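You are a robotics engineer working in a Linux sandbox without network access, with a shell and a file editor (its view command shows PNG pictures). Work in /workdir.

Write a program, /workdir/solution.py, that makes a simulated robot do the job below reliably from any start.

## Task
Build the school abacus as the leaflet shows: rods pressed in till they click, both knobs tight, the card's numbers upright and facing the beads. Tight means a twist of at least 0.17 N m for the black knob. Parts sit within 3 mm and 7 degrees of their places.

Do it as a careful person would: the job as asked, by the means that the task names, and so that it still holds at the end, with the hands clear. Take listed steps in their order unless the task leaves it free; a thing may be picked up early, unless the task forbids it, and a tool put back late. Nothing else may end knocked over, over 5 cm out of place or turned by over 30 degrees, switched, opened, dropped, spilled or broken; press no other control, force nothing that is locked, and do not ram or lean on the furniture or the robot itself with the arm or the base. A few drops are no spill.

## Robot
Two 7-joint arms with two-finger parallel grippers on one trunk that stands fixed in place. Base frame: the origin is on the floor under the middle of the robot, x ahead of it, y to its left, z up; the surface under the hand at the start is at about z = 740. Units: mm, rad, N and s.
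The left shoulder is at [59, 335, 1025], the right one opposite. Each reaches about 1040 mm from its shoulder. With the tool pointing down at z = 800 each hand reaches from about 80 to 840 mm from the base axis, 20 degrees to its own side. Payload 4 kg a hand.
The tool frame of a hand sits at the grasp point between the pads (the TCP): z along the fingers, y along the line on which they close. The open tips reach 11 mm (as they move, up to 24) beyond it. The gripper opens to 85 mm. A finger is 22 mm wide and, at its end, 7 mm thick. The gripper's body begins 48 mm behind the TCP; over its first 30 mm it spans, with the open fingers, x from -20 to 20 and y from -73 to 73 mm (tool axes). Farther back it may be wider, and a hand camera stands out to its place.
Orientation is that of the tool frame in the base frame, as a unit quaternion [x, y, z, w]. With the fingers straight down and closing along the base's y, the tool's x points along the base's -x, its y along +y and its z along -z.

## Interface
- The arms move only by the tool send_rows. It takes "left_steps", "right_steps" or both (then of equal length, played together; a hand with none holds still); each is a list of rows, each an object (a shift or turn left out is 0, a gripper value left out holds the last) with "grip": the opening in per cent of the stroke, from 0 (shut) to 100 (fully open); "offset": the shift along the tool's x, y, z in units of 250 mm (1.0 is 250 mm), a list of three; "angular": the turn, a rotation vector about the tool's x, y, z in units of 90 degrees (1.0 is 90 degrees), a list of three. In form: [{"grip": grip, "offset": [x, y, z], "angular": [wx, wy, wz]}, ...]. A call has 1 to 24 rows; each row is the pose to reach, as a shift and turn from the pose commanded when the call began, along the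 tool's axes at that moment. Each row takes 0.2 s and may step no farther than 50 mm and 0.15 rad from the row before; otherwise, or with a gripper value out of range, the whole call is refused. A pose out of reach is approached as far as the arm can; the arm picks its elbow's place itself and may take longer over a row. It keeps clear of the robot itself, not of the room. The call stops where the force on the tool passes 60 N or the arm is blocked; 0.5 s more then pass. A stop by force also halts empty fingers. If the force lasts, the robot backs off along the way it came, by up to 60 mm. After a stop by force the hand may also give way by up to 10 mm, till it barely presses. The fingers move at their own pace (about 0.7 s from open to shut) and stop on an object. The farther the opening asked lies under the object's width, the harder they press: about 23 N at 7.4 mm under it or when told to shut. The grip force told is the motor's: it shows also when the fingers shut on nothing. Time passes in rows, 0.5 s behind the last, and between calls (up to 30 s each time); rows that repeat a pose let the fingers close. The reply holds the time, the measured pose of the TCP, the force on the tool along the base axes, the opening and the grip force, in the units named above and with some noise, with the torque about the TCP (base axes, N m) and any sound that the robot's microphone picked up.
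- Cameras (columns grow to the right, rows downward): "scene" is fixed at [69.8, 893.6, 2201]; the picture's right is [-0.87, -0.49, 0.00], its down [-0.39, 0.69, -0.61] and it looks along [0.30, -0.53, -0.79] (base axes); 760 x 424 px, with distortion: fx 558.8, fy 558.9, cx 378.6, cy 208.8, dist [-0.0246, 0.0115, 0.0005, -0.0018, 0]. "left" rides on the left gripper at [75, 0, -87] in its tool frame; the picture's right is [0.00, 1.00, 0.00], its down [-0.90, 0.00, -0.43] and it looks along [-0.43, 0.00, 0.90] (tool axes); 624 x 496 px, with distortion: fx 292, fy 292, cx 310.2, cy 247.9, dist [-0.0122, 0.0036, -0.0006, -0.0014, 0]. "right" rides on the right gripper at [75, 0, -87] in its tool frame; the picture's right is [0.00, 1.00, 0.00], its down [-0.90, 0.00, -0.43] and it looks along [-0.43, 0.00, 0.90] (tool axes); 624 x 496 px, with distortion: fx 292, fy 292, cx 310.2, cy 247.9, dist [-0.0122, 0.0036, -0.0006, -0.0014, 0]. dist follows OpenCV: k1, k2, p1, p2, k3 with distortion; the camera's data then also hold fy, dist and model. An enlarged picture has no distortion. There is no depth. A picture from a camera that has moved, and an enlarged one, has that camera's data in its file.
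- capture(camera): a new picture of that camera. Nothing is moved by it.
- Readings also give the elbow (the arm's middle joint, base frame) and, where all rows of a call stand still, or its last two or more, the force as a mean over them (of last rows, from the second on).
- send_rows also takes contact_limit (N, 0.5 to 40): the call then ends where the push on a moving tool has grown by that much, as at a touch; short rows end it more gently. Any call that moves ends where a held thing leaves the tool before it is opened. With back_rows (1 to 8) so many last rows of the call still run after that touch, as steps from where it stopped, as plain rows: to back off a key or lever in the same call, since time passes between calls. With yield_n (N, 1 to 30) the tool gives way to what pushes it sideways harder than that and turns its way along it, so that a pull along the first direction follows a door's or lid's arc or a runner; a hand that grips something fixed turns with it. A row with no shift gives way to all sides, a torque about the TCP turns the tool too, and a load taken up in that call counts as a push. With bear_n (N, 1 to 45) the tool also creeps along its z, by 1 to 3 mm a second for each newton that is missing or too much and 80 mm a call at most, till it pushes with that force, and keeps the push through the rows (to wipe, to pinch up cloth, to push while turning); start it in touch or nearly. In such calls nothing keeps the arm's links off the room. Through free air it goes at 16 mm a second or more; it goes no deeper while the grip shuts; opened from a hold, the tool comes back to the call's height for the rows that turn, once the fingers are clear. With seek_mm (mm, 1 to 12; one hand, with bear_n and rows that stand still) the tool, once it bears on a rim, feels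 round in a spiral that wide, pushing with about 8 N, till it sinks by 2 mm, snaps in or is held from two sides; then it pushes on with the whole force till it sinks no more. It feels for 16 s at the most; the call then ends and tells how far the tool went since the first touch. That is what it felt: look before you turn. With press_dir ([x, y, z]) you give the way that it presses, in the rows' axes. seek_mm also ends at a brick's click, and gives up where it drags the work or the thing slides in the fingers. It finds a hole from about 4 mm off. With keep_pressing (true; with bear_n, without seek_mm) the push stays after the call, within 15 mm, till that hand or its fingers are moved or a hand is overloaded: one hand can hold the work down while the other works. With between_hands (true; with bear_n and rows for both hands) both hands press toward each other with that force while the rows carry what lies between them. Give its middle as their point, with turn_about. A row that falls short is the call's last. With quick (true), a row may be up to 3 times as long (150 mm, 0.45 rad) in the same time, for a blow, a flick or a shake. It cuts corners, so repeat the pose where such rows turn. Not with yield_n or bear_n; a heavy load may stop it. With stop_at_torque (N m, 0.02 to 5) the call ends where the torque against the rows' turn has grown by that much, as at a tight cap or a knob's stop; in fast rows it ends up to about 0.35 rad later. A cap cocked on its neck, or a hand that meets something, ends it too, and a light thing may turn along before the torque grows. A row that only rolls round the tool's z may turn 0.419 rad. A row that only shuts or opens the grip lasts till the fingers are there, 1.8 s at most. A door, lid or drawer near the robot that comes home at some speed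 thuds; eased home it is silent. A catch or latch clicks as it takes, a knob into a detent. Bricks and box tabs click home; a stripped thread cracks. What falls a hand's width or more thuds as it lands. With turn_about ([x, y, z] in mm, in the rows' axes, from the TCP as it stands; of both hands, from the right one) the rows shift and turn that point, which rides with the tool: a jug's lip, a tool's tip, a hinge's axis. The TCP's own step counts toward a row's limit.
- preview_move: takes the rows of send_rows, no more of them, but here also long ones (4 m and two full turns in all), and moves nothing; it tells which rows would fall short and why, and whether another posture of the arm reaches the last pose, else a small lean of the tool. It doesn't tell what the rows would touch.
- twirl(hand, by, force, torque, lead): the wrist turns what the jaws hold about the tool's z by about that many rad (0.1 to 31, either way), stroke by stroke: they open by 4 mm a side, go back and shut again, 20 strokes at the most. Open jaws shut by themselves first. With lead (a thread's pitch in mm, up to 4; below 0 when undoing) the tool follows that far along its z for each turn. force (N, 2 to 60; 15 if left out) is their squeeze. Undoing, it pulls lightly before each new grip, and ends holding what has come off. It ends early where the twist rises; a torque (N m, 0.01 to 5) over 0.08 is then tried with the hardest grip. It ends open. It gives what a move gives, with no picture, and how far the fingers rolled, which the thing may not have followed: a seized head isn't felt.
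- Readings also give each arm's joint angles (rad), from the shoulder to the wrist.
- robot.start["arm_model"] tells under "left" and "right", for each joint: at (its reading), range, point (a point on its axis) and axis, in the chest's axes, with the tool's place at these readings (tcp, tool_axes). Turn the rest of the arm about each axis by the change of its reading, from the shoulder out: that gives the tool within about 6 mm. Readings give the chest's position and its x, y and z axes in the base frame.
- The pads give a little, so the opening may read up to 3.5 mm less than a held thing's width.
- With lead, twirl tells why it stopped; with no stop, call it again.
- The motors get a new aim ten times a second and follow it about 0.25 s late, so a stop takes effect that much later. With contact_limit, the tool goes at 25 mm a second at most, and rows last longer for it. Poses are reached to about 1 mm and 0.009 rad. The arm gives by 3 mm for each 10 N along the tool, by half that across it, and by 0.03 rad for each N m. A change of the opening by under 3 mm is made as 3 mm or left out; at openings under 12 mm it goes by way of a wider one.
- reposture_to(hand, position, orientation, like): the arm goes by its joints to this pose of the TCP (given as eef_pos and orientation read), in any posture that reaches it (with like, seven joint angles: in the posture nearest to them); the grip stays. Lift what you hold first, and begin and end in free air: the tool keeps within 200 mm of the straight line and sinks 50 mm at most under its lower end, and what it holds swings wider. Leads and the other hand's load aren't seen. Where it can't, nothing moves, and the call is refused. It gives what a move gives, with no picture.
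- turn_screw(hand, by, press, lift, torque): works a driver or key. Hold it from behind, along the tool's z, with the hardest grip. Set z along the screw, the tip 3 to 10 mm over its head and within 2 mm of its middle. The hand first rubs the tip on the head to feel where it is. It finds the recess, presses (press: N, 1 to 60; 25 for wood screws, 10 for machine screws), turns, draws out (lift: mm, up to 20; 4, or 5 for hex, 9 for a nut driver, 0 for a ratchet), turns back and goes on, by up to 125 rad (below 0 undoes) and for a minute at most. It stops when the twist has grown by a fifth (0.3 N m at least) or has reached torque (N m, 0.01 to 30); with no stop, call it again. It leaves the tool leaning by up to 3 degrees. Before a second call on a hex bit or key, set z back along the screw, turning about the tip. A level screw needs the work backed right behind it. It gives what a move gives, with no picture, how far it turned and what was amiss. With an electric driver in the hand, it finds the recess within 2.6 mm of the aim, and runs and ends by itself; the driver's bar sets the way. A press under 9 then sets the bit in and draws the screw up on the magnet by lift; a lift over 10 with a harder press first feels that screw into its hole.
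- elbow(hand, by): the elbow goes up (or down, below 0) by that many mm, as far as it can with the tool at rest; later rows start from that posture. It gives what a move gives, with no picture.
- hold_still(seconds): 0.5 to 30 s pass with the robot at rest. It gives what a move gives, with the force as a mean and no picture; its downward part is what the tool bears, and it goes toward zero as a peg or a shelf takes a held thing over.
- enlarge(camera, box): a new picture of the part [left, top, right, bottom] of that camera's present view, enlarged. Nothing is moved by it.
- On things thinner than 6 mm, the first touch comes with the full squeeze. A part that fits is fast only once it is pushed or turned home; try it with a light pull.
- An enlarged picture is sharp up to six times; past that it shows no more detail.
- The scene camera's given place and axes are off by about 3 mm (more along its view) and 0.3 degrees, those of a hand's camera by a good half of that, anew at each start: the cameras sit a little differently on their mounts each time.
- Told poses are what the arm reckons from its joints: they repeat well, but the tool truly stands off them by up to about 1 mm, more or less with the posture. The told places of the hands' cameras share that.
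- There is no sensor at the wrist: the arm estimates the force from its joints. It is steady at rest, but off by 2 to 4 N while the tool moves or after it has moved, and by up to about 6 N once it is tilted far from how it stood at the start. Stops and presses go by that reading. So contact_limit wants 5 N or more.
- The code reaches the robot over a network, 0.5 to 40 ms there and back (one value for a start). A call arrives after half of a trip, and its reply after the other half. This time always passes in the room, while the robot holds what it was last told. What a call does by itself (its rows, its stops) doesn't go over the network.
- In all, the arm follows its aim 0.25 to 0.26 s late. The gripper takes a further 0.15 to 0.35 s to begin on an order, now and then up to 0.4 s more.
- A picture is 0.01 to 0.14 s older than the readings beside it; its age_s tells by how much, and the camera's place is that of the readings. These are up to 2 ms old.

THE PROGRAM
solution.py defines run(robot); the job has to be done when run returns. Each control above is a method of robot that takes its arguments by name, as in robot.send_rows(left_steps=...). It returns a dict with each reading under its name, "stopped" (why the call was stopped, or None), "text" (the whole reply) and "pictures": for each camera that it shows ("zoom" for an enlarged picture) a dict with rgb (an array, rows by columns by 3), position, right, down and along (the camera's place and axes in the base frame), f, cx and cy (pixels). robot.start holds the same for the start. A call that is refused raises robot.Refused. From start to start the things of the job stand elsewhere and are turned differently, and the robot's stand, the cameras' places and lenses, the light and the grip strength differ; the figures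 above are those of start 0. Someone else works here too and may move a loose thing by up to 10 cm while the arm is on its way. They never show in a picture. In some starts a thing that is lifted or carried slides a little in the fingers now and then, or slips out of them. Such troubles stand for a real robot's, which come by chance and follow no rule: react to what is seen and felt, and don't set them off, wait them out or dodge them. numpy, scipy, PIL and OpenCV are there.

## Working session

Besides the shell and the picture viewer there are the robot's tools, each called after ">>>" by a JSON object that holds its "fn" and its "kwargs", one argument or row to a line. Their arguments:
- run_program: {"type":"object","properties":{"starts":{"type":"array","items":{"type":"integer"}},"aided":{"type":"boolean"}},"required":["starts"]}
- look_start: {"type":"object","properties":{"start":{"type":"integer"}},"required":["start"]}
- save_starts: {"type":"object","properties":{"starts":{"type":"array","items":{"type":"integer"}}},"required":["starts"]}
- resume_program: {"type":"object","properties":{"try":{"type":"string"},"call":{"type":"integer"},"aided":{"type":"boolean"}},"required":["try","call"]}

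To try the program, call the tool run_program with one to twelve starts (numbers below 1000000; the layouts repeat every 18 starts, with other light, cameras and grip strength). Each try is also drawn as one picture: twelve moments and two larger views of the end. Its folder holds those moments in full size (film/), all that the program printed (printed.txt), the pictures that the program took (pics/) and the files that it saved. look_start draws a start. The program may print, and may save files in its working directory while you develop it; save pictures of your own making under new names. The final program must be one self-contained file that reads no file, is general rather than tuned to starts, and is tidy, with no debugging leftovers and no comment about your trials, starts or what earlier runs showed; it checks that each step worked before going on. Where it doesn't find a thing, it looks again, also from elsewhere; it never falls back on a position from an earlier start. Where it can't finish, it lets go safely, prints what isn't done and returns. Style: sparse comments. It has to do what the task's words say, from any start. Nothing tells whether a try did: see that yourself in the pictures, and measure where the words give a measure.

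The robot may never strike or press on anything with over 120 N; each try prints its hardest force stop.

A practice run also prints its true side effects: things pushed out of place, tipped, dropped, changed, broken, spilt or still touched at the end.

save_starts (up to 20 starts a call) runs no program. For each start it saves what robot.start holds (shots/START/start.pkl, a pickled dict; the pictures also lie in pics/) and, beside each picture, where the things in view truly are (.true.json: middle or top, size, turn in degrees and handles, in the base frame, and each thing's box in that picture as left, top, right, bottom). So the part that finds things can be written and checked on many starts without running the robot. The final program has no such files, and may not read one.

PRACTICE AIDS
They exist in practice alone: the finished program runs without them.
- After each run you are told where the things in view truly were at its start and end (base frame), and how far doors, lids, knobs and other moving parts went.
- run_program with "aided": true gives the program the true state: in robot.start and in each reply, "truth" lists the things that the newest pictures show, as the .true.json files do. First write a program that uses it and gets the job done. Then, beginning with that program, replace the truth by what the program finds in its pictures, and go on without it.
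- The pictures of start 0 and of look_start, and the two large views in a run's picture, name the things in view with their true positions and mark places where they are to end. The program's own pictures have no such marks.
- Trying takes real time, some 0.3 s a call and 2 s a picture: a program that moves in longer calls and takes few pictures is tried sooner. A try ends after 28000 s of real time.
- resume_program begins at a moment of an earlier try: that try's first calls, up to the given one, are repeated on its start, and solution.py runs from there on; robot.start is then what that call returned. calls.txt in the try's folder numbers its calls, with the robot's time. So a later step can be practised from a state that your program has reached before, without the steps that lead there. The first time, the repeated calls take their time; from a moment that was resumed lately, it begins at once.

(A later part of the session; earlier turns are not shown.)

>>> {"fn": "run_program", "kwargs": {
  "starts": [73,90,94,95,96,97,100,101,103,104,105,107]
}}

```text
start 73: the program ran to its end; ended at 1174 s after 427 calls; force stops 0; side effects: none; picture: runs/024_start73/film.png
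truly, at the start (base frame, mm): red bead middle [548.0, 156.0, 759.0], turned -8.0 degrees; red bead middle [781.0, 230.0, 747.0], turned -179.0 degrees; red bead middle [485.0, 365.0, 747.0], turned -101.0 degrees; yellow bead middle [599.0, 346.0, 747.0], turned 136.0 degrees; yellow bead middle [496.0, 175.0, 759.0], turned 156.0 degrees; green bead middle [731.0, 313.0, 759.0], turned -148.0 degrees; green bead middle [492.0, 292.0, 759.0], turned -46.0 degrees; green bead middle [650.0, 366.0, 747.0], turned -119.0 degrees; green bead middle [721.0, 63.0, 759.0], turned 87.0 degrees; blue bead middle [720.0, -68.0, 759.0], turned -62.0 degrees; blue bead middle [690.0, 154.0, 759.0], turned -23.0 degrees; top rail middle [510.0, -60.0, 765.0], turned -90.0 degrees; number card middle [693.0, -330.0, 814.0], turned -90.0 degrees; steel rod middle [517.0, -261.0, 798.0], turned -90.0 degrees; steel rod middle [517.0, -307.0, 798.0], turned -90.0 degrees; steel rod middle [517.0, -354.0, 798.0], turned -90.0 degrees
truly, at the end (base frame, mm): red bead middle [603.0, 12.0, 795.0], turned -18.0 degrees; red bead middle [603.0, 12.0, 809.0], turned 101.0 degrees; red bead middle [603.0, 12.0, 781.0], turned -95.0 degrees; yellow bead middle [602.0, -36.0, 795.0], turned 141.0 degrees; yellow bead middle [603.0, -35.0, 781.0], turned 165.0 degrees; green bead middle [603.0, -84.0, 809.0], turned -144.0 degrees; green bead middle [602.0, -83.0, 781.0], turned -39.0 degrees; green bead middle [602.0, -84.0, 795.0], turned -118.0 degrees; green bead middle [603.0, -83.0, 823.0], turned 94.0 degrees; blue bead middle [602.0, -130.0, 795.0], turned 12.0 degrees; blue bead middle [602.0, -131.0, 781.0], turned -98.0 degrees; top rail middle [603.0, -58.0, 850.0],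 turned -90.0 degrees; number card middle [639.0, -60.0, 822.0], turned -90.0 degrees; steel rod middle [603.0, 13.0, 806.0], turned -90.0 degrees; steel rod middle [602.0, -35.0, 806.0], turned -90.0 degrees; steel rod middle [602.0, -83.0, 806.0], turned -90.0 degrees
real 3433 sim 1173.9 calls 427

start 90: the program ran to its end; ended at 1249 s after 452 calls; force stops 0; side effects: none; picture: runs/024_start90/film.png
truly, at the start (base frame, mm): red bead middle [553.0, 244.0, 759.0], turned -9.0 degrees; red bead middle [713.0, 293.0, 751.0], turned 56.0 degrees; red bead middle [411.0, 65.0, 753.0], turned -75.0 degrees; yellow bead middle [488.0, 336.0, 747.0], turned 134.0 degrees; yellow bead middle [656.0, 266.0, 759.0], turned 162.0 degrees; green bead middle [731.0, 212.0, 747.0], turned 38.0 degrees; green bead middle [401.0, 220.0, 747.0], turned 69.0 degrees; green bead middle [476.0, 234.0, 759.0], turned 78.0 degrees; green bead middle [648.0, 48.0, 759.0], turned 95.0 degrees; blue bead middle [398.0, 305.0, 747.0], turned -116.0 degrees; blue bead middle [631.0, 127.0, 759.0], turned 88.0 degrees; top rail middle [460.0, -60.0, 765.0], turned -90.0 degrees; number card middle [643.0, -330.0, 814.0], turned -90.0 degrees; steel rod middle [467.0, -261.0, 798.0], turned -90.0 degrees; steel rod middle [467.0, -307.0, 798.0], turned -90.0 degrees; steel rod middle [467.0, -354.0, 798.0], turned -90.0 degrees
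truly, at the end (base frame, mm): red bead middle [553.0, 13.0, 781.0], turned -28.0 degrees; red bead middle [553.0, 13.0, 809.0], turned 45.0 degrees; red bead middle [553.0, 13.0, 795.0], turned 29.0 degrees; yellow bead middle [553.0, -35.0, 795.0], turned 138.0 degrees; yellow bead middle [553.0, -35.0, 781.0], turned 126.0 degrees; green bead middle [553.0, -83.0, 823.0], turned 73.0 degrees; green bead middle [553.0, -83.0, 809.0], turned 55.0 degrees; green bead middle [553.0, -82.0, 781.0], turned 81.0 degrees; green bead middle [554.0, -83.0, 795.0], turned 105.0 degrees; blue bead middle [554.0, -131.0, 795.0], turned -141.0 degrees; blue bead middle [554.0, -131.0, 781.0], turned 90.0 degrees; top rail middle [553.0, -59.0, 850.0], turned -90.0 degrees; number card middle [588.0, -59.0, 822.0], turned -90.0 degrees; steel rod middle [553.0, 13.0, 806.0], turned -85.0 degrees; steel rod middle [553.0, -35.0, 806.0], turned -90.0 degrees; steel rod middle [553.0, -83.0, 806.0], turned -77.0 degrees
real 3578 sim 1249.4 calls 452

start 94: the program ran to its end; ended at 1328 s after 499 calls; force stops 0; side effects: none; picture: runs/024_start94/film.png
truly, at the start (base frame, mm): red bead middle [456.0, 233.0, 753.0], turned 77.0 degrees; red bead middle [779.0, 383.0, 747.0], turned -178.0 degrees; red bead middle [453.0, 478.0, 747.0], turned 68.0 degrees; yellow bead middle [701.0, 66.0, 759.0], turned 171.0 degrees; yellow bead middle [694.0, 188.0, 759.0], turned 83.0 degrees; green bead middle [732.0, 395.0, 759.0], turned 32.0 degrees; green bead middle [454.0, 121.0, 747.0], turned 28.0 degrees; green bead middle [584.0, 374.0, 759.0], turned -80.0 degrees; green bead middle [696.0, 464.0, 759.0], turned -54.0 degrees; blue bead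 middle [648.0, 383.0, 759.0], turned -96.0 degrees; blue bead middle [451.0, 315.0, 747.0], turned -56.0 degrees; top rail middle [510.0, 90.0, 765.0], turned -90.0 degrees; number card middle [693.0, -180.0, 814.0], turned -90.0 degrees; steel rod middle [517.0, -111.0, 798.0], turned -90.0 degrees; steel rod middle [517.0, -157.0, 798.0], turned -90.0 degrees; steel rod middle [517.0, -204.0, 798.0], turned -90.0 degrees
truly, at the end (base frame, mm): red bead middle [602.0, 163.0, 795.0], turned -66.0 degrees; red bead middle [602.0, 163.0, 809.0], turned 92.0 degrees; red bead middle [602.0, 163.0, 781.0], turned 85.0 degrees; yellow bead middle [601.0, 114.0, 795.0], turned 168.0 degrees; yellow bead middle [601.0, 114.0, 781.0], turned 72.0 degrees; green bead middle [602.0, 67.0, 809.0], turned 30.0 degrees; green bead middle [602.0, 67.0, 823.0], turned 16.0 degrees; green bead middle [602.0, 67.0, 781.0], turned -94.0 degrees; green bead middle [602.0, 67.0, 795.0], turned -53.0 degrees; blue bead middle [602.0, 19.0, 781.0], turned -92.0 degrees; blue bead middle [602.0, 18.0, 795.0], turned -112.0 degrees; top rail middle [601.0, 91.0, 850.0], turned -90.0 degrees; number card middle [636.0, 91.0, 822.0], turned -90.0 degrees; steel rod middle [601.0, 163.0, 806.0], turned -107.0 degrees; steel rod middle [601.0, 115.0, 806.0], turned -135.0 degrees; steel rod middle [601.0, 67.0, 806.0], turned -91.0 degrees
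threading red bead 1: the part is no longer where it was
real 3775 sim 1327.8 calls 499

start 95: the program ran to its end; ended at 1472 s after 601 calls; force stops 1, the hardest at 64 N; side effects: none; picture: runs/024_start95/film.png
truly, at the start (base frame, mm): red bead middle [657.0, 223.0, 759.0], turned -155.0 degrees; red bead middle [709.0, 447.0, 753.0], turned -83.0 degrees; red bead middle [472.0, 327.0, 759.0], turned -169.0 degrees; yellow bead middle [566.0, 535.0, 753.0], turned 178.0 degrees; yellow bead middle [544.0, 320.0, 759.0], turned -5.0 degrees; green bead middle [698.0, 530.0, 752.0], turned -120.0 degrees; green bead middle [639.0, 502.0, 759.0], turned 107.0 degrees; green bead middle [398.0, 313.0, 747.0], turned 99.0 degrees; green bead middle [639.0, 351.0, 759.0], turned -26.0 degrees; blue bead middle [388.0, 202.0, 747.0], turned -61.0 degrees; blue bead middle [514.0, 532.0, 752.0], turned 107.0 degrees; top rail middle [460.0, 140.0, 765.0], turned -90.0 degrees; number card middle [643.0, -130.0, 814.0], turned -90.0 degrees; steel rod middle [466.0, -61.0, 798.0], turned -90.0 degrees; steel rod middle [466.0, -107.0, 798.0], turned -90.0 degrees; steel rod middle [466.0, -154.0, 798.0], turned -90.0 degrees
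truly, at the end (base frame, mm): red bead middle [552.0, 213.0, 781.0], turned -149.0 degrees; red bead middle [551.0, 213.0, 795.0], turned -166.0 degrees; red bead middle [552.0, 213.0, 809.0], turned 177.0 degrees; yellow bead middle [551.0, 165.0, 795.0], turned 147.0 degrees; yellow bead middle [552.0, 164.0, 781.0], turned -1.0 degrees; green bead middle [551.0, 116.0, 823.0], turned 94.0 degrees; green bead middle [552.0, 116.0, 781.0], turned 117.0 degrees; green bead middle [551.0, 116.0, 809.0], turned 78.0 degrees; green bead middle [551.0, 116.0, 795.0], turned -12.0 degrees; blue bead middle [552.0, 68.0, 781.0], turned -82.0 degrees; blue bead middle [552.0, 68.0, 795.0], turned 107.0 degrees; top rail middle [552.0, 140.0, 850.0], turned -90.0 degrees; number card middle [586.0, 140.0, 822.0], turned -90.0 degrees; steel rod middle [552.0, 212.0, 806.0], turned -90.0 degrees; steel rod middle [552.0, 164.0, 806.0], turned -87.0 degrees; steel rod middle [551.0, 116.0, 806.0], turned -75.0 degrees
pressing in the green column's rod: the rod has not clicked
real 3993 sim 1471.8 calls 601

start 96: the program ran to its end; ended at 1358 s after 528 calls; force stops 1, the hardest at 62 N; side effects: none; picture: runs/024_start96/film.png
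truly, at the start (base frame, mm): red bead middle [606.0, 497.0, 759.0], turned 81.0 degrees; red bead middle [771.0, 492.0, 747.0], turned -155.0 degrees; red bead middle [527.0, 558.0, 747.0], turned 63.0 degrees; yellow bead middle [448.0, 466.0, 747.0], turned 68.0 degrees; yellow bead middle [733.0, 117.0, 759.0], turned -175.0 degrees; green bead middle [768.0, 363.0, 747.0], turned -169.0 degrees; green bead middle [708.0, 481.0, 759.0], turned 11.0 degrees; green bead middle [737.0, 216.0, 759.0], turned -162.0 degrees; green bead middle [458.0, 367.0, 753.0], turned -77.0 degrees; blue bead middle [459.0, 325.0, 752.0], turned -40.0 degrees; blue bead middle [654.0, 374.0, 759.0], turned 96.0 degrees; top rail middle [510.0, 140.0, 765.0], turned -90.0 degrees; number card middle [693.0, -130.0, 814.0], turned -90.0 degrees; steel rod middle [516.0, -61.0, 798.0], turned -90.0 degrees; steel rod middle [516.0, -107.0, 798.0], turned -90.0 degrees; steel rod middle [516.0, -154.0, 798.0], turned -90.0 degrees
truly, at the end (base frame, mm): red bead middle [602.0, 211.0, 781.0], turned 72.0 degrees; red bead middle [602.0, 211.0, 809.0], turned 108.0 degrees; red bead middle [601.0, 211.0, 795.0], turned 63.0 degrees; yellow bead middle [601.0, 163.0, 781.0], turned 20.0 degrees; yellow bead middle [601.0, 163.0, 795.0], turned 154.0 degrees; green bead middle [601.0, 115.0, 809.0], turned 132.0 degrees; green bead middle [601.0, 115.0, 781.0], turned -6.0 degrees; green bead middle [601.0, 115.0, 795.0], turned -161.0 degrees; green bead middle [601.0, 116.0, 823.0], turned 53.0 degrees; blue bead middle [601.0, 67.0, 795.0], turned -127.0 degrees; blue bead middle [601.0, 68.0, 781.0], turned 98.0 degrees; top rail middle [602.0, 139.0, 850.0], turned -90.0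 degrees; number card middle [637.0, 140.0, 822.0], turned -90.0 degrees; steel rod middle [602.0, 212.0, 806.0], turned -50.0 degrees; steel rod middle [602.0, 164.0, 806.0], turned -74.0 degrees; steel rod middle [602.0, 116.0, 806.0], turned -72.0 degrees
pressing in the red column's rod: the rod has not clicked
tightening the left knob: the part has turned in the fingers
real 3703 sim 1358.1 calls 528

start 97: the program ran to its end; ended at 1305 s after 493 calls; force stops 0; side effects: none; picture: runs/024_start97/film.png
truly, at the start (base frame, mm): red bead middle [590.0, 489.0, 747.0], turned -120.0 degrees; red bead middle [766.0, 309.0, 747.0], turned 118.0 degrees; red bead middle [452.0, 258.0, 747.0], turned 110.0 degrees; yellow bead middle [634.0, 331.0, 759.0], turned 12.0 degrees; yellow bead middle [664.0, 483.0, 753.0], turned 12.0 degrees; green bead middle [805.0, 395.0, 747.0], turned 142.0 degrees; green bead middle [662.0, 280.0, 759.0], turned -31.0 degrees; green bead middle [506.0, 395.0, 759.0], turned 113.0 degrees; green bead middle [450.0, 457.0, 747.0], turned -21.0 degrees; blue bead middle [731.0, 49.0, 759.0], turned 98.0 degrees; blue bead middle [687.0, 369.0, 759.0], turned 159.0 degrees; top rail middle [510.0, 90.0, 765.0], turned -90.0 degrees; number card middle [693.0, -180.0, 814.0], turned -90.0 degrees; steel rod middle [517.0, -111.0, 798.0], turned -90.0 degrees; steel rod middle [517.0, -157.0, 798.0], turned -90.0 degrees; steel rod middle [517.0, -204.0, 798.0], turned -90.0 degrees
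truly, at the end (base frame, mm): red bead middle [603.0, 162.0, 781.0], turned -114.0 degrees; red bead middle [603.0, 162.0, 809.0], turned 20.0 degrees; red bead middle [602.0, 162.0, 795.0], turned 66.0 degrees; yellow bead middle [603.0, 114.0, 781.0], turned 10.0 degrees; yellow bead middle [603.0, 114.0, 795.0], turned -83.0 degrees; green bead middle [602.0, 66.0, 823.0], turned 143.0 degrees; green bead middle [603.0, 66.0, 781.0], turned -39.0 degrees; green bead middle [603.0, 65.0, 795.0], turned 113.0 degrees; green bead middle [603.0, 66.0, 809.0], turned -51.0 degrees; blue bead middle [602.0, 18.0, 795.0], turned 62.0 degrees; blue bead middle [603.0, 18.0, 781.0], turned 138.0 degrees; top rail middle [603.0, 91.0, 850.0], turned -90.0 degrees; number card middle [637.0, 90.0, 822.0], turned -90.0 degrees; steel rod middle [602.0, 162.0, 806.0], turned -59.0 degrees; steel rod middle [602.0, 114.0, 806.0], turned 152.0 degrees; steel rod middle [602.0, 66.0, 806.0], turned -99.0 degrees
standing the yellow column's rod: the part has slipped out of the fingers
standing the yellow column's rod: the grip missed
real 3797 sim 1304.5 calls 493

start 100: the program ran to its end; ended at 1198 s after 429 calls; force stops 0; side effects: none; picture: runs/024_start100/film.png
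truly, at the start (base frame, mm): red bead middle [614.0, 495.0, 747.0], turned -177.0 degrees; red bead middle [732.0, 265.0, 747.0], turned 8.0 degrees; red bead middle [494.0, 377.0, 759.0], turned 148.0 degrees; yellow bead middle [513.0, 259.0, 759.0], turned -147.0 degrees; yellow bead middle [713.0, 71.0, 753.0], turned 85.0 degrees; green bead middle [722.0, 443.0, 747.0], turned 74.0 degrees; green bead middle [508.0, 468.0, 759.0], turned -25.0 degrees; green bead middle [408.0, 146.0, 752.0], turned 109.0 degrees; green bead middle [460.0, 498.0, 747.0], turned -171.0 degrees; blue bead middle [593.0, 449.0, 759.0], turned -79.0 degrees; blue bead middle [697.0, 155.0, 759.0], turned -63.0 degrees; top rail middle [460.0, 90.0, 765.0], turned -90.0 degrees; number card middle [643.0, -180.0, 814.0], turned -90.0 degrees; steel rod middle [466.0, -111.0, 798.0], turned -90.0 degrees; steel rod middle [466.0, -157.0, 798.0], turned -90.0 degrees; steel rod middle [466.0, -204.0, 798.0], turned -90.0 degrees
truly, at the end (base frame, mm): red bead middle [551.0, 162.0, 781.0], turned -175.0 degrees; red bead middle [551.0, 162.0, 809.0], turned 73.0 degrees; red bead middle [551.0, 162.0, 795.0], turned 158.0 degrees; yellow bead middle [552.0, 114.0, 781.0], turned -152.0 degrees; yellow bead middle [551.0, 114.0, 795.0], turned -140.0 degrees; green bead middle [551.0, 67.0, 809.0], turned 113.0 degrees; green bead middle [551.0, 67.0, 823.0], turned -26.0 degrees; green bead middle [552.0, 67.0, 795.0], turned 5.0 degrees; green bead middle [552.0, 67.0, 781.0], turned -172.0 degrees; blue bead middle [552.0, 19.0, 781.0], turned -57.0 degrees; blue bead middle [551.0, 18.0, 795.0], turned -65.0 degrees; top rail middle [552.0, 91.0, 850.0], turned -90.0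 degrees; number card middle [586.0, 92.0, 822.0], turned -90.0 degrees; steel rod middle [551.0, 163.0, 806.0], turned -76.0 degrees; steel rod middle [551.0, 115.0, 806.0], turned -90.0 degrees; steel rod middle [551.0, 67.0, 806.0], turned -90.0 degrees
real 3523 sim 1197.5 calls 429

start 101: the program ran to its end; ended at 1086 s after 618 calls; force stops 0; side effects: bead red on the floor; picture: runs/024_start101/film.png
truly, at the start (base frame, mm): red bead middle [716.0, 107.0, 759.0], turned 83.0 degrees; red bead middle [729.0, 390.0, 759.0], turned 165.0 degrees; red bead middle [449.0, 220.0, 747.0], turned -1.0 degrees; yellow bead middle [749.0, 58.0, 759.0], turned -168.0 degrees; yellow bead middle [457.0, 327.0, 753.0], turned -84.0 degrees; green bead middle [793.0, 353.0, 747.0], turned 54.0 degrees; green bead middle [595.0, 298.0, 759.0], turned 66.0 degrees; green bead middle [716.0, 186.0, 759.0], turned -159.0 degrees; green bead middle [484.0, 441.0, 747.0], turned -108.0 degrees; blue bead middle [531.0, 352.0, 759.0], turned -7.0 degrees; blue bead middle [442.0, 122.0, 747.0], turned 94.0 degrees; top rail middle [510.0, 40.0, 765.0], turned -90.0 degrees; number card middle [693.0, -230.0, 814.0], turned -90.0 degrees; steel rod middle [516.0, -161.0, 798.0], turned -90.0 degrees; steel rod middle [516.0, -207.0, 798.0], turned -90.0 degrees; steel rod middle [516.0, -254.0, 798.0], turned -90.0 degrees
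truly, at the end (base frame, mm): red bead middle [603.0, 111.0, 795.0], turned 83.0 degrees; red bead middle [603.0, 112.0, 781.0], turned 165.0 degrees; yellow bead middle [749.0, 58.0, 759.0], turned -168.0 degrees; yellow bead middle [457.0, 327.0, 753.0], turned -84.0 degrees; green bead middle [793.0, 353.0, 747.0], turned 54.0 degrees; green bead middle [595.0, 298.0, 759.0], turned 66.0 degrees; green bead middle [716.0, 186.0, 759.0], turned -159.0 degrees; green bead middle [484.0, 441.0, 747.0], turned -108.0 degrees; blue bead middle [531.0, 352.0, 759.0], turned -6.0 degrees; blue bead middle [442.0, 122.0, 747.0], turned 94.0 degrees; top rail middle [510.0, 40.0, 765.0], turned -90.0 degrees; number card middle [695.0, -230.0, 814.0], turned -90.0 degrees; steel rod middle [603.0, 112.0, 806.0], turned -75.0 degrees; steel rod middle [603.0, 64.0, 806.0], turned -87.0 degrees; steel rod middle [603.0, 16.0, 806.0], turned -100.0 degrees; steel rod middle [603.0, -32.0, 806.0], turned -117.0 degrees
standing the red column's rod: the part has slipped out of the fingers
standing the red column's rod: the grip missed
standing the red column's rod: the part does not go in
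threading red bead 1: the part is no longer where it was
threading red bead 2: the part has slipped out of the fingers
threading red bead 3: no red part is to be seen
threading red bead 3: no red part is to be seen
threading red bead 3: no red part is to be seen
threading red bead 3: no red part is to be seen
threading red bead 3: no red part is to be seen
threading red bead 3: no red part is to be seen
threading red bead 3: no red part is to be seen
threading red bead 3: no red part is to be seen
Not done: threading red bead 3; threading yellow bead 1; threading yellow bead 2; threading green bead 1; threading green bead 2; threading green bead 3; threading green bead 4; threading blue bead 1; threading blue bead 2; fitting the top rail; tightening the right knob; tightening the left knob; standing the card in its slot
real 2190 sim 1086.4 calls 618

start 103: the program ran to its end; ended at 1333 s after 502 calls; force stops 0; side effects: none; picture: runs/024_start103/film.png
truly, at the start (base frame, mm): red bead middle [429.0, 269.0, 759.0], turned 130.0 degrees; red bead middle [674.0, 313.0, 759.0], turned 104.0 degrees; red bead middle [499.0, 244.0, 759.0], turned 95.0 degrees; yellow bead middle [428.0, 363.0, 759.0], turned -178.0 degrees; yellow bead middle [632.0, 148.0, 759.0], turned -100.0 degrees; green bead middle [756.0, 255.0, 747.0], turned 127.0 degrees; green bead middle [443.0, 215.0, 759.0], turned 45.0 degrees; green bead middle [626.0, 364.0, 759.0], turned 59.0 degrees; green bead middle [715.0, 6.0, 753.0], turned -67.0 degrees; blue bead middle [411.0, 92.0, 753.0], turned -135.0 degrees; blue bead middle [540.0, 409.0, 747.0], turned -169.0 degrees; top rail middle [460.0, -10.0, 765.0], turned -90.0 degrees; number card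 middle [643.0, -280.0, 814.0], turned -90.0 degrees; steel rod middle [467.0, -211.0, 798.0], turned -90.0 degrees; steel rod middle [467.0, -257.0, 798.0], turned -90.0 degrees; steel rod middle [467.0, -304.0, 798.0], turned -90.0 degrees
truly, at the end (base frame, mm): red bead middle [553.0, 62.0, 795.0], turned 146.0 degrees; red bead middle [552.0, 61.0, 809.0], turned 118.0 degrees; red bead middle [553.0, 61.0, 781.0], turned 86.0 degrees; yellow bead middle [551.0, 13.0, 795.0], turned -175.0 degrees; yellow bead middle [552.0, 13.0, 781.0], turned -97.0 degrees; green bead middle [552.0, -35.0, 809.0], turned 87.0 degrees; green bead middle [552.0, -35.0, 795.0], turned 42.0 degrees; green bead middle [552.0, -35.0, 781.0], turned 63.0 degrees; green bead middle [551.0, -34.0, 823.0], turned -85.0 degrees; blue bead middle [552.0, -81.0, 795.0], turned -152.0 degrees; blue bead middle [552.0, -82.0, 781.0], turned -145.0 degrees; top rail middle [553.0, -10.0, 850.0], turned -90.0 degrees; number card middle [587.0, -9.0, 822.0], turned -90.0 degrees; steel rod middle [552.0, 62.0, 806.0], turned -89.0 degrees; steel rod middle [552.0, 14.0, 806.0], turned -90.0 degrees; steel rod middle [552.0, -34.0, 806.0], turned -96.0 degrees
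threading green bead 4: the part has turned in the fingers
real 3744 sim 1333.2 calls 502

start 104: the program ran to its end; ended at 1237 s after 459 calls; force stops 0; side effects: none; picture: runs/024_start104/film.png
truly, at the start (base frame, mm): red bead middle [741.0, 300.0, 759.0], turned -54.0 degrees; red bead middle [839.0, 382.0, 747.0], turned 44.0 degrees; red bead middle [535.0, 367.0, 759.0], turned 88.0 degrees; yellow bead middle [504.0, 92.0, 753.0], turned 101.0 degrees; yellow bead middle [641.0, 450.0, 759.0], turned -92.0 degrees; green bead middle [772.0, 404.0, 759.0], turned -93.0 degrees; green bead middle [808.0, 162.0, 753.0], turned -76.0 degrees; green bead middle [733.0, 227.0, 759.0], turned -53.0 degrees; green bead middle [814.0, 216.0, 747.0], turned 151.0 degrees; blue bead middle [777.0, 105.0, 759.0], turned -118.0 degrees; blue bead middle [560.0, 469.0, 759.0], turned 108.0 degrees; top rail middle [560.0, 90.0, 765.0], turned -90.0 degrees; number card middle [743.0, -180.0, 814.0], turned -90.0 degrees; steel rod middle [567.0, -111.0, 798.0], turned -90.0 degrees; steel rod middle [567.0, -157.0, 798.0], turned -90.0 degrees; steel rod middle [567.0, -204.0, 798.0], turned -90.0 degrees
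truly, at the end (base frame, mm): red bead middle [651.0, 161.0, 795.0], turned -55.0 degrees; red bead middle [651.0, 161.0, 809.0], turned -48.0 degrees; red bead middle [651.0, 161.0, 781.0], turned 71.0 degrees; yellow bead middle [651.0, 113.0, 795.0], turned -3.0 degrees; yellow bead middle [652.0, 113.0, 781.0], turned -93.0 degrees; green bead middle [652.0, 65.0, 795.0], turned -110.0 degrees; green bead middle [652.0, 65.0, 823.0], turned -127.0 degrees; green bead middle [651.0, 65.0, 781.0], turned -80.0 degrees; green bead middle [652.0, 65.0, 809.0], turned 98.0 degrees; blue bead middle [651.0, 18.0, 781.0], turned -178.0 degrees; blue bead middle [651.0, 17.0, 795.0], turned 112.0 degrees; top rail middle [652.0, 90.0, 850.0], turned -90.0 degrees; number card middle [687.0, 89.0, 822.0], turned -90.0 degrees; steel rod middle [652.0, 162.0, 806.0], turned -138.0 degrees; steel rod middle [652.0, 114.0, 806.0], turned -120.0 degrees; steel rod middle [651.0, 66.0, 806.0], turned -152.0 degrees
real 3663 sim 1236.6 calls 459

start 105: the program ran to its end; ended at 1198 s after 447 calls; force stops 0; side effects: none; picture: runs/024_start105/film.png
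truly, at the start (base frame, mm): red bead middle [549.0, 511.0, 747.0], turned 131.0 degrees; red bead middle [770.0, 259.0, 759.0], turned -141.0 degrees; red bead middle [649.0, 458.0, 759.0], turned 97.0 degrees; yellow bead middle [796.0, 72.0, 759.0], turned -148.0 degrees; yellow bead middle [608.0, 286.0, 759.0], turned 27.0 degrees; green bead middle [783.0, 337.0, 759.0], turned 96.0 degrees; green bead middle [635.0, 381.0, 759.0], turned 81.0 degrees; green bead middle [507.0, 297.0, 751.0], turned 55.0 degrees; green bead middle [712.0, 366.0, 759.0], turned -56.0 degrees; blue bead middle [760.0, 119.0, 759.0], turned -89.0 degrees; blue bead middle [719.0, 442.0, 759.0], turned -132.0 degrees; top rail middle [560.0, 90.0, 765.0], turned -90.0 degrees; number card middle [743.0, -180.0, 814.0], turned -90.0 degrees; steel rod middle [566.0, -111.0, 798.0], turned -90.0 degrees; steel rod middle [566.0, -157.0, 798.0], turned -90.0 degrees; steel rod middle [566.0, -204.0, 798.0], turned -90.0 degrees
truly, at the end (base frame, mm): red bead middle [651.0, 162.0, 795.0], turned 131.0 degrees; red bead middle [652.0, 162.0, 809.0], turned -110.0 degrees; red bead middle [651.0, 162.0, 781.0], turned 85.0 degrees; yellow bead middle [651.0, 114.0, 795.0], turned 139.0 degrees; yellow bead middle [651.0, 115.0, 781.0], turned -25.0 degrees; green bead middle [652.0, 66.0, 823.0], turned 97.0 degrees; green bead middle [651.0, 67.0, 781.0], turned 83.0 degrees; green bead middle [652.0, 67.0, 809.0], turned -15.0 degrees; green bead middle [651.0, 66.0, 795.0], turned -23.0 degrees; blue bead middle [651.0, 18.0, 795.0], turned -130.0 degrees; blue bead middle [651.0, 18.0, 781.0], turned -129.0 degrees; top rail middle [651.0, 91.0, 850.0], turned -90.0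 degrees; number card middle [685.0, 90.0, 822.0], turned -90.0 degrees; steel rod middle [651.0, 162.0, 806.0], turned -134.0 degrees; steel rod middle [651.0, 114.0, 806.0], turned -120.0 degrees; steel rod middle [651.0, 66.0, 806.0], turned -151.0 degrees
threading red bead 1: the part is no longer where it was
real 3687 sim 1198.2 calls 447

start 107: the program ran to its end; ended at 1124 s after 410 calls; force stops 0; side effects: none; picture: runs/024_start107/film.png
truly, at the start (base frame, mm): red bead middle [548.0, 292.0, 759.0], turned 142.0 degrees; red bead middle [635.0, 391.0, 747.0], turned -158.0 degrees; red bead middle [549.0, 241.0, 759.0], turned -53.0 degrees; yellow bead middle [374.0, 251.0, 759.0], turned 159.0 degrees; yellow bead middle [673.0, 72.0, 747.0], turned -66.0 degrees; green bead middle [698.0, 237.0, 747.0], turned 134.0 degrees; green bead middle [351.0, 388.0, 747.0], turned 176.0 degrees; green bead middle [444.0, 264.0, 759.0], turned -18.0 degrees; green bead middle [441.0, 397.0, 747.0], turned -76.0 degrees; blue bead middle [552.0, 174.0, 759.0], turned 12.0 degrees; blue bead middle [568.0, 341.0, 759.0], turned 73.0 degrees; top rail middle [410.0, -10.0, 765.0], turned -90.0 degrees; number card middle [593.0, -280.0, 814.0], turned -90.0 degrees; steel rod middle [416.0, -211.0, 798.0], turned -90.0 degrees; steel rod middle [416.0, -257.0, 798.0], turned -90.0 degrees; steel rod middle [416.0, -304.0, 798.0], turned -90.0 degrees
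truly, at the end (base frame, mm): red bead middle [502.0, 62.0, 781.0], turned 148.0 degrees; red bead middle [503.0, 62.0, 809.0], turned -141.0 degrees; red bead middle [502.0, 62.0, 795.0], turned -46.0 degrees; yellow bead middle [501.0, 14.0, 781.0], turned 169.0 degrees; yellow bead middle [502.0, 15.0, 795.0], turned -18.0 degrees; green bead middle [502.0, -33.0, 823.0], turned 168.0 degrees; green bead middle [502.0, -34.0, 809.0], turned -180.0 degrees; green bead middle [501.0, -33.0, 781.0], turned -16.0 degrees; green bead middle [502.0, -33.0, 795.0], turned -65.0 degrees; blue bead middle [501.0, -81.0, 795.0], turned 19.0 degrees; blue bead middle [501.0, -82.0, 781.0], turned 73.0 degrees; top rail middle [503.0, -10.0, 850.0], turned -90.0 degrees; number card middle [537.0, -9.0, 822.0], turned -90.0 degrees; steel rod middle [502.0, 62.0, 806.0], turned -102.0 degrees; steel rod middle [502.0, 14.0, 806.0], turned -91.0 degrees; steel rod middle [502.0, -34.0, 806.0], turned -90.0 degrees
real 3384 sim 1123.8 calls 410
```

```bash
cd /workdir; cat tr.py; grep -n "attempt\|XX" runs/024_start101/trace.txt | head -60
```

```text
import sys,re
d=sys.argv[1]; a=int(sys.argv[2]) if len(sys.argv)>2 else 0; b=int(sys.argv[3]) if len(sys.argv)>3 else 99999
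pat=sys.argv[4] if len(sys.argv)>4 else '.'
import glob
f=sorted(glob.glob(f'runs/*{d}*/trace.txt'))[-1]
for l in open(f):
    if not re.match(r'\s*\d+ ',l): continue
    n=int(l.split()[0])
    l=re.sub(r"(left|right) joints allow a turn about the tool's z of: \[.*?\]( \| )?",'',l.rstrip())
    l=re.sub(r"stopped in row \d+ \(\w+ hand\): the force on the tool changed by as much.*",'',l)
    if re.search(r'! send_rows\s*$',l) or not a<=n<=b or not re.search(pat,l): continue
    print(re.sub(r' +',' ',l)[:330])
1:   0     0  attempt finding the kit .
24:  28    48  attempt standing the red column's rod . red
35:  35    64    XX carry Dropped('the part has slipped out of the fingers')
50:  44    79    XX take Missed('the grip missed')
218: 175   268    XX feel_in Trouble('the part does not go in')
274: 214   359  attempt standing the yellow column's rod . yellow
297: 228   395  attempt standing the green column's rod . green
320: 242   427  attempt standing the blue column's rod . blue
352: 263   466  attempt pressing in the blue column's rod . blue
358: 268   474  attempt pressing in the green column's rod . green
362: 271   479  attempt pressing in the yellow column's rod . yellow
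369: 277   493  attempt pressing in the red column's rod . red
370: 277   493  attempt threading red bead 1 . red 1
420: 314   566  attempt threading red bead 2 . red 2
434: 324   582    XX carry Dropped('the part has slipped out of the fingers')
479: 357   642  attempt threading red bead 3 . red 3
762: 617  1083   XX attempt Trouble('threading red bead 3 did not come off')
```

```bash
cd /workdir; for s in 73 95 96; do echo == $s; grep -n -A60 "attempt pressing in the blue" runs/024_start$s/trace.txt | grep -B100 -m1 "attempt threading" | cut -c1-330; done
```

```text
== 73
112:  80   175  attempt pressing in the blue column's rod . blue
113-  81   177     ! send_rows right joints allow a turn about the tool's z of: [5.061, -2.269]
114-  82   177   orient = right [602.04 -59.24 774.03] 0.14
115-  83   180     ! send_rows right joints allow a turn about the tool's z of: [4.189, -3.142]
116-  84   182     ! send_rows right joints allow a turn about the tool's z of: [4.189, -3.142] | heard: snap | stopped in row 10 (right hand): the force on the tool changed by as much as was asked; the commanded pose now lies on the row's line, as far along as the tool got
117-  85   183     ! send_rows right joints allow a turn about the tool's z of: [4.189, -3.142]
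118-  85   183  attempt pressing in the green column's rod . green
119-  86   185     ! send_rows right joints allow a turn about the tool's z of: [4.014, -3.142]
120-  87   187     ! send_rows right joints allow a turn about the tool's z of: [4.014, -3.142] | heard: snap | stopped in row 10 (right hand): the force on the tool changed by as much as was asked; the commanded pose now lies on the row's line, as far along as the tool got
121-  88   188     ! send_rows right joints allow a turn about the tool's z of: [4.014, -3.142]
122-  88   188  attempt pressing in the yellow column's rod . yellow
123-  89   190     ! send_rows right joints allow a turn about the tool's z of: [3.84, -2.967]
124-  90   192     ! send_rows right joints allow a turn about the tool's z of: [4.014, -2.967] | heard: snap | stopped in row 10 (right hand): the force on the tool changed by as much as was asked; the commanded pose now lies on the row's line, as far along as the tool got
125-  91   193     ! send_rows right joints allow a turn about the tool's z of: [3.84, -2.967]
126-  91   193  attempt pressing in the red column's rod . red
127-  92   194     ! send_rows right joints allow a turn about the tool's z of: [3.84, -2.967]
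128-  93   197     ! send_rows right joints allow a turn about the tool's z of: [3.84, -2.967] | heard: snap | stopped in row 11 (right hand): the force on the tool changed by as much as was asked; the commanded pose now lies on the row's line, as far along as the tool got
129-  94   199     ! send_rows right joints allow a turn about the tool's z of: [3.84, -2.967]
130-  94   199  attempt threading red bead 1 . red 1
== 95
128:  93   195  attempt pressing in the blue column's rod . blue
129-  94   198     ! send_rows right joints allow a turn about the tool's z of: [5.061, -1.92]
130-  95   198   orient = right [551.79 140.09 774.08] -0.26
131-  96   202     ! send_rows right joints allow a turn about the tool's z of: [3.84, -2.967]
132-  97   204     ! send_rows right joints allow a turn about the tool's z of: [3.84, -2.967] | heard: snap | stopped in row 11 (right hand): the force on the tool changed by as much as was asked; the commanded pose now lies on the row's line, as far along as the tool got
133-  98   205     ! send_rows right joints allow a turn about the tool's z of: [3.84, -2.967]
134-  98   205  attempt pressing in the green column's rod . green
135-  99   210     ! send_rows right joints allow a turn about the tool's z of: [4.712, -1.571]
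136- 100   213     ! send_rows left joints allow a turn about the tool's z of: [4.014, -4.189]
137- 101   213   orient = left [550.35 138.91 774.24] -0.29
138- 102   216     ! send_rows left joints allow a turn about the tool's z of: [3.142, -4.363]
139- 103   218     ! send_rows left joints allow a turn about the tool's z of: [3.316, -4.363]
140- 104   219     ! send_rows left joints allow a turn about the tool's z of: [3.142, -4.363]
141- 105   223     ! send_rows left joints allow a turn about the tool's z of: [3.142, -4.363] | stopped in row 17 (left hand): the force on the tool changed by as much as was asked; the commanded pose now lies on the row's line, as far along as the tool got
142- 106   224     ! send_rows left joints allow a turn about the tool's z of: [3.142, -4.363]
143- 107   229     ! send_rows left joints allow a turn about the tool's z of: [3.316, -4.363]
144- 108   230     ! send_rows left joints allow a turn about the tool's z of: [3.142, -4.363]
145- 108   230   put_back
146- 109   232     ! send_rows left joints allow a turn about the tool's z of: [3.665, -4.712]
147- 110   232   orient = left [550.98 138.22 774.24] -0.27
148- 111   234     ! send_rows left joints allow a turn about the tool's z of: [3.142, -4.363]
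149- 112   237     ! send_rows left joints allow a turn about the tool's z of: [3.142, -4.363]
150- 113   237     ! send_rows left joints allow a turn about the tool's z of: [3.142, -4.363]
151- 114   241     ! send_rows left joints allow a turn about the tool's z of: [3.142, -4.363] | stopped in row 15 (left hand): the force on the tool changed by as much as was asked; the commanded pose now lies on the row's line, as far along as the tool got
152- 115   242     ! send_rows left joints allow a turn about the tool's z of: [3.142, -4.363]
153- 116   246     ! send_rows left joints allow a turn about the tool's z of: [3.142, -4.363] | heard: snap | stops so far: 1, the hardest at 64 N | stopped in row 20 (left hand): the force on the tool passed its limit at 64 N (the readings are from after the stop); the commanded pose is now the measured one
154- 117   247     ! send_rows left joints allow a turn about the tool's z of: [3.142, -4.363] | stops so far: 1, the hardest at 64 N
155- 117   247  attempt pressing in the yellow column's rod . yellow
156- 118   249     ! send_rows left joints allow a turn about the tool's z of: [3.316, -4.363] | stops so far: 1, the hardest at 64 N
157- 119   251     ! send_rows left joints allow a turn about the tool's z of: [3.316, -4.363] | heard: snap | stops so far: 1, the hardest at 64 N | stopped in row 10 (left hand): the force on the tool changed by as much as was asked; the commanded pose now lies on the row's line, as far along as the tool got
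158- 120   252     ! send_rows left joints allow a turn about the tool's z of: [3.316, -4.363] | stops so far: 1, the hardest at 64 N
159- 120   252  attempt pressing in the red column's rod . red
160- 121   254     ! send_rows left joints allow a turn about the tool's z of: [3.316, -4.363] | stops so far: 1, the hardest at 64 N
161- 122   256     ! send_rows left joints allow a turn about the tool's z of: [3.316, -4.363] | heard: snap | stops so far: 1, the hardest at 64 N | stopped in row 9 (left hand): the force on the tool changed by as much as was asked; the commanded pose now lies on the row's line, as far along as the tool got
162- 123   257     ! send_rows left joints allow a turn about the tool's z of: [3.316, -4.363] | stops so far: 1, the hardest at 64 N
163- 123   257  attempt threading red bead 1 . red 1
== 96
134:  98   203  attempt pressing in the blue column's rod . blue
135-  99   207     ! send_rows right joints allow a turn about the tool's z of: [4.712, -1.571]
136- 100   211     ! send_rows left joints allow a turn about the tool's z of: [3.84, -4.014]
137- 101   211   orient = left [600.95 139.1  774.28] 0.26
138- 102   214     ! send_rows left joints allow a turn about the tool's z of: [2.967, -4.014]
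139- 103   216     ! send_rows left joints allow a turn about the tool's z of: [2.967, -4.014] | heard: snap | stopped in row 10 (left hand): the force on the tool changed by as much as was asked; the commanded pose now lies on the row's line, as far along as the tool got
140- 104   217     ! send_rows left joints allow a turn about the tool's z of: [2.967, -4.014]
141- 104   217  attempt pressing in the green column's rod . green
142- 105   219     ! send_rows left joints allow a turn about the tool's z of: [3.142, -4.014]
143- 106   221     ! send_rows left joints allow a turn about the tool's z of: [3.142, -4.189] | heard: snap | stopped in row 10 (left hand): the force on the tool changed by as much as was asked; the commanded pose now lies on the row's line, as far along as the tool got
144- 107   222     ! send_rows left joints allow a turn about the tool's z of: [3.142, -4.014]
145- 107   222  attempt pressing in the yellow column's rod . yellow
146- 108   224     ! send_rows left joints allow a turn about the tool's z of: [3.142, -4.189]
147- 109   226     ! send_rows left joints allow a turn about the tool's z of: [3.142, -4.189] | heard: snap | stopped in row 10 (left hand): the force on the tool changed by as much as was asked; the commanded pose now lies on the row's line, as far along as the tool got
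148- 110   227     ! send_rows left joints allow a turn about the tool's z of: [3.142, -4.189]
149- 110   227  attempt pressing in the red column's rod . red
150- 111   229     ! send_rows left joints allow a turn about the tool's z of: [3.142, -4.189]
151- 112   232     ! send_rows left joints allow a turn about the tool's z of: [3.142, -4.189] | stopped in row 10 (left hand): the force on the tool changed by as much as was asked; the commanded pose now lies on the row's line, as far along as the tool got
152- 113   232     ! send_rows left joints allow a turn about the tool's z of: [3.142, -4.189]
153- 114   236     ! send_rows left joints allow a turn about the tool's z of: [3.142, -4.189] | stopped in row 15 (left hand): the force on the tool changed by as much as was asked; the commanded pose now lies on the row's line, as far along as the tool got
154- 115   236     ! send_rows left joints allow a turn about the tool's z of: [3.142, -4.189]
155- 116   241     ! send_rows left joints allow a turn about the tool's z of: [3.142, -4.189] | stops so far: 1, the hardest at 62 N | stopped in row 20 (left hand): the force on the tool passed its limit at 62 N (the readings are from after the stop); the commanded pose is now the measured one
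156- 117   242     ! send_rows left joints allow a turn about the tool's z of: [3.142, -4.189] | stops so far: 1, the hardest at 62 N
157- 117   242   put_back
158- 118   244     ! send_rows left joints allow a turn about the tool's z of: [3.491, -4.189] | stops so far: 1, the hardest at 62 N
159- 119   244   orient = left [601.19 139.4  774.28] 0.24
160- 120   246     ! send_rows left joints allow a turn about the tool's z of: [3.142, -4.189] | stops so far: 1, the hardest at 62 N
161- 121   249     ! send_rows left joints allow a turn about the tool's z of: [3.142, -4.189] | heard: snap | stops so far: 1, the hardest at 62 N | stopped in row 10 (left hand): the force on the tool changed by as much as was asked; the commanded pose now lies on the row's line, as far along as the tool got
162- 122   250     ! send_rows left joints allow a turn about the tool's z of: [3.142, -4.189] | stops so far: 1, the hardest at 62 N
163- 122   250  attempt threading red bead 1 . red 1
```

```bash
cd /workdir; cat tl.py; python tr.py 024_start95 28 93 | cut -c1-200 | head -80; ls runs/024_start95/pics | head -60 | tr '\n' ' '; sed -n 100,118p runs/024_start95/calls.txt | cut -c1-300
```

```text
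from devlib import *
def tlog(d):
    f=sorted(glob.glob(f'runs/*{d}*/log.pkl'))[-1]; L=pickle.load(open(f,'rb')); out={}
    for e in L:
        e['picture']['rgb']=cv2.imdecode(e['picture']['rgb'],1)
        e['view']=View(e['picture'],e['white'],*e['eye']); e['kit']=e['kit'] and Kit(*e['kit']); out[e['no']]=e
    return out
def show(d,nos,cols=4,scale=0.6,name='tmp/a.png'):
    L=tlog(d); ims=[]
    for n in nos:
        im=gam(L[n]['view']); cv2.putText(im,str(n),(5,25),0,0.9,(255,0,255),2); ims.append(im)
    montage(name,ims,cols,scale)
if __name__=='__main__': show(sys.argv[1],eval(sys.argv[2]),*map(eval,sys.argv[3:]))
 29 52 survey_table = red(-80.6 186.7 -19.8) yellow(-8.6 178.6 -19.8) yellow(13.7 394.5 -19.8) green(87.7 364.4 -19.8) green(87.4 210.4 -19.8) green(-152.7 172.8 -19.8) blue(-162.8 62.8 -19.8) blue(-3
 29 52 attempt standing the red column's rod . red
 32 62 find_holder pic32 -> K(-86.6 -270.1 4.0) -0.22
 33 66 take G[l c0.0 (-85.9 -200.1 36.0) y-90 l0 hold[0. 0. 0.] gap26] . 34 26
 35 70 grip = 0 -> 5.9 at (-85.6 -200.9 35.9) F[-1.5 -2.1 -1.7]
 36 71 carry (46.2 -148.5 69.8) y-90 l0 40.00
 37 74 carry (0.0 72.0 70.0) y-90 l0 40.00
 38 77 feel_in 832.24 13 .
 42 86 lower = (0.7 71.5 44.9) z819.1 (asked 816.2) F[-0.3 -1.8 2.4] gap5.9
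 42 86 feel_in = (0.7 71.5 44.9)
 43 88 grip = 17 -> 16.6 at (0.5 71.5 45.0) F[ 0.1 -2.2 -3. ]
 44 89 attempt standing the yellow column's rod . yellow
 46 92 orient = left [551.24 138.66 774.24] -0.20
 47 96 take G[l c0.0 (-85.9 -246.7 36.0) y-90 l0 hold[0. 0. 0.] gap26] . 34 26
 49 100 grip = 0 -> 5.9 at (-85.3 -246.7 36.8) F[-2.2 -1.9 -1.7]
 50 102 carry (45.0 -150.0 70.0) y-90 l0 40.00
 51 105 carry (0.0 24.0 70.0) y-90 l0 40.00
 52 107 feel_in 832.24 13 .
 56 117 lower = (0.9 24.1 46.0) z820.2 (asked 816.2) F[-1.7 -0.9 -2.6] gap5.9
 56 117 feel_in = (0.9 24.1 46.0)
 57 118 grip = 17 -> 16.6 at (0.9 24.1 46.0) F[-1.4 -0.9 -3.5]
 58 120 attempt standing the green column's rod . green
 60 122 orient = left [551.27 138.69 774.24] -0.25
 61 126 take G[l c0.0 (-85.7 -293.5 36.0) y-90 l0 hold[0. 0. 0.] gap26] . 34 26
 63 131 grip = 0 -> 5.9 at (-86.2 -292.9 35.6) F[-1.7 -1.4 -1.9]
 64 133 carry (45.1 -150.0 70.0) y-90 l0 40.00
 65 136 carry (-0.0 -24.0 70.0) y-90 l0 40.00
 66 138 feel_in 832.24 13 .
 69 146 lower = (0.1 -24.0 65.9) z840.1 (asked 816.2) F[ 0.1 -0.2 -1.5] gap5.9
 73 151 lower = (-6.1 -24.5 78.7) z852.9 (asked 816.2) F[-0.4 1.7 -3.1] gap5.9
 77 156 lower = (0.0 -23.9 65.6) z839.8 (asked 836.9) F[-3.1 1. 3.1] gap5.9
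 77 156 feel_in = (0.0 -23.9 65.6)
 78 158 grip = 17 -> 16.6 at (-0.1 -23.9 65.7) F[-2.5 0.4 -2.4]
 79 159 attempt standing the blue column's rod . blue
 82 167 orient = right [551.84 140.2 774.08] -0.25
 83 171 take G[r c0.0 (-86.3 -341.7 36.2) y90 l0 hold[0. 0. 0.] gap26] . 34 26
 85 176 grip = 0 -> 5.9 at (-85.5 -341.2 35.8) F[3.7 0.4 2.8]
 86 177 carry (44.4 -151.5 70.2) y90 l0 40.00
 87 181 carry (-0.0 -72.0 70.0) y90 l0 40.00
 88 184 feel_in 832.08 13 .
 91 192 lower = (0.2 -71.7 44.8) z818.9 (asked 816.1) F[ 0. -0.3 4.7] gap5.9
 91 192 feel_in = (0.2 -71.7 44.8)
 92 194 grip = 17 -> 16.6 at (0.1 -71.8 44.9) F[0.2 0.5 0.7]
 93 195 attempt pressing in the blue column's rod . blue
000_left.json 000_left.png 000_right.json 000_right.png 000_scene.json 000_scene.png 001_left.json 001_left.png 007_zoom.json 007_zoom.png 009_zoom.json 009_zoom.png 012_zoom.json 012_zoom.png 014_zoom.json 014_zoom.png 018_zoom.json 018_zoom.png 020_zoom.json 020_zoom.png 023_zoom.json 023_zoom.png 025_zoom.json 025_zoom.png 028_left.json 028_left.png 030_left.json 030_left.png 034_right.json 034_right.png 037_right.json 037_right.png 041_zoom.json 041_zoom.png 060_zoom.json 060_zoom.png 079_zoom.json 079_zoom.png 106_zoom.json 106_zoom.png 121_zoom.json 121_zoom.png 129_zoom.json 129_zoom.png 139_zoom.json 139_zoom.png 156_zoom.json 156_zoom.png 158_left.json 158_left.png 160_left.json 160_left.png 164_right.json 164_right.png 166_right.json 166_right.png 169_zoom.json 169_zoom.png 172_zoom.json 172_zoom.png 100 213.2 s send_rows
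101 213.2 s enlarge
102 215.6 s send_rows
103 218.3 s send_rows
104 219.1 s send_rows
105 223.1 s send_rows
106 223.8 s send_rows
107 228.8 s send_rows
108 229.7 s send_rows
109 231.9 s send_rows
110 232.0 s enlarge
111 234.0 s send_rows
112 236.7 s send_rows
113 237.4 s send_rows
114 241.0 s send_rows
115 241.7 s send_rows
116 246.2 s send_rows
117 247.0 s send_rows
118 248.7 s send_rows
```

```bash
cd /workdir; python tl.py 024_start95 "[82,95,101,110]" 2 1.0; cp tmp/a.png tmp/b.png; python tl.py 024_start96 "[101,119]" 2 1.0; python tr.py 024_start96 28 98 | cut -c1-200 | head -40
```

```text
 29 53 survey_table = red(3.7 360.3 -20.0) red(-78.5 416.0 -20.0) yellow(-154.2 323.7 -20.0) green(-145.8 225.8 -20.0) blue(52.2 236.5 -20.0) blue(-143.6 185.8 -20.0) red(165.7 351.0 -20.0) yellow(133
 29 53 attempt standing the red column's rod . red
 32 63 find_holder pic32 -> K(-87.3 -269.7 4.0) 0.12
 33 67 take G[l c0.7 (-86.6 -199.7 36.0) y-90 l10 hold[0. 0. 0.] gap26] . 34 26
 35 71 grip = 0 -> 6.1 at (-86.8 -200.1 35.2) F[-0.5 1.3 0.8]
 36 73 carry (45.3 -150.5 70.0) y-60 l10 40.00
 37 76 carry (-0.0 72.0 70.0) y-60 l10 40.00
 38 78 feel_in 832.28 13 .
 41 85 lower = (1.1 72.0 69.2) z843.5 (asked 816.3) F[0.1 1.5 1.5] gap6.1
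 45 90 lower = (-5.0 68.7 81.8) z856.1 (asked 816.3) F[-1.4 -0.1 1. ] gap6.1
 48 94 lower = (-0.0 71.8 68.8) z843.1 (asked 840.1) F[-1.6 0.4 6.3] gap6.1
 48 94 feel_in = (-0.0 71.8 68.8)
 49 95 grip = 17 -> 16.6 at (-0.0 71.9 68.8) F[-0.8 0.4 0.9]
 50 96 attempt standing the yellow column's rod . yellow
 52 99 orient = left [600.76 139.24 774.28] 0.27
 53 104 take G[l c0.7 (-86.6 -246.0 36.0) y-90 l10 hold[0. 0. 0.] gap26] . 34 26
 55 108 grip = 0 -> 6.1 at (-86.5 -246.0 35.9) F[0.4 0.8 0.7]
 56 110 carry (45.2 -150.0 70.0) y-60 l10 40.00
 57 113 carry (-0.0 24.0 70.0) y-60 l10 40.00
 58 115 feel_in 832.28 13 .
 61 124 lower = (0.6 24.1 45.0) z819.3 (asked 816.3) F[0. 1.2 6.1] gap6.1
 61 124 feel_in = (0.6 24.1 45.0)
 62 125 grip = 17 -> 16.6 at (0.4 24.2 45.1) F[0.7 0.1 0.6]
 63 126 attempt standing the green column's rod . green
 65 130 orient = left [600.64 139.41 774.28] 0.29
 66 135 take G[l c0.7 (-86.6 -292.8 36.0) y-90 l10 hold[0. 0. 0.] gap26] . 34 26
 68 140 grip = 0 -> 6.1 at (-86.4 -293.1 36.2) F[0.6 0.2 0.8]
 69 141 carry (45.1 -150.2 70.0) y-75 l10 40.00
 70 144 carry (0.0 -24.0 70.0) y-75 l10 40.00
 71 146 feel_in 832.28 13 .
 75 155 lower = (0.7 -24.1 64.6) z838.9 (asked 816.3) F[0.4 0.3 2.4] gap6.1
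 79 160 lower = (-6.2 -25.4 77.5) z851.8 (asked 816.3) F[ 0.9 -0.6 1.8] gap6.1
 82 164 lower = (0.2 -24.4 64.6) z838.9 (asked 835.8) F[-1.6 1.1 5.9] gap6.1
 82 164 feel_in = (0.2 -24.4 64.6)
 83 166 grip = 17 -> 16.6 at (0.0 -24.3 64.6) F[-0.8 1. 1. ]
 84 166 attempt standing the blue column's rod . blue
 87 176 orient = right [602.16 138.68 774.25] -0.02
 88 180 take G[r c0.7 (-86.5 -339.2 36.0) y90 l10 hold[0. 0. 0.] gap26] . 34 26
 90 184 grip = 0 -> 6.1 at (-86.7 -338.5 36.8) F[-0.1 -1.8 -0.9]
 91 186 carry (44.3 -149.0 70.0) y75 l10 40.00
```

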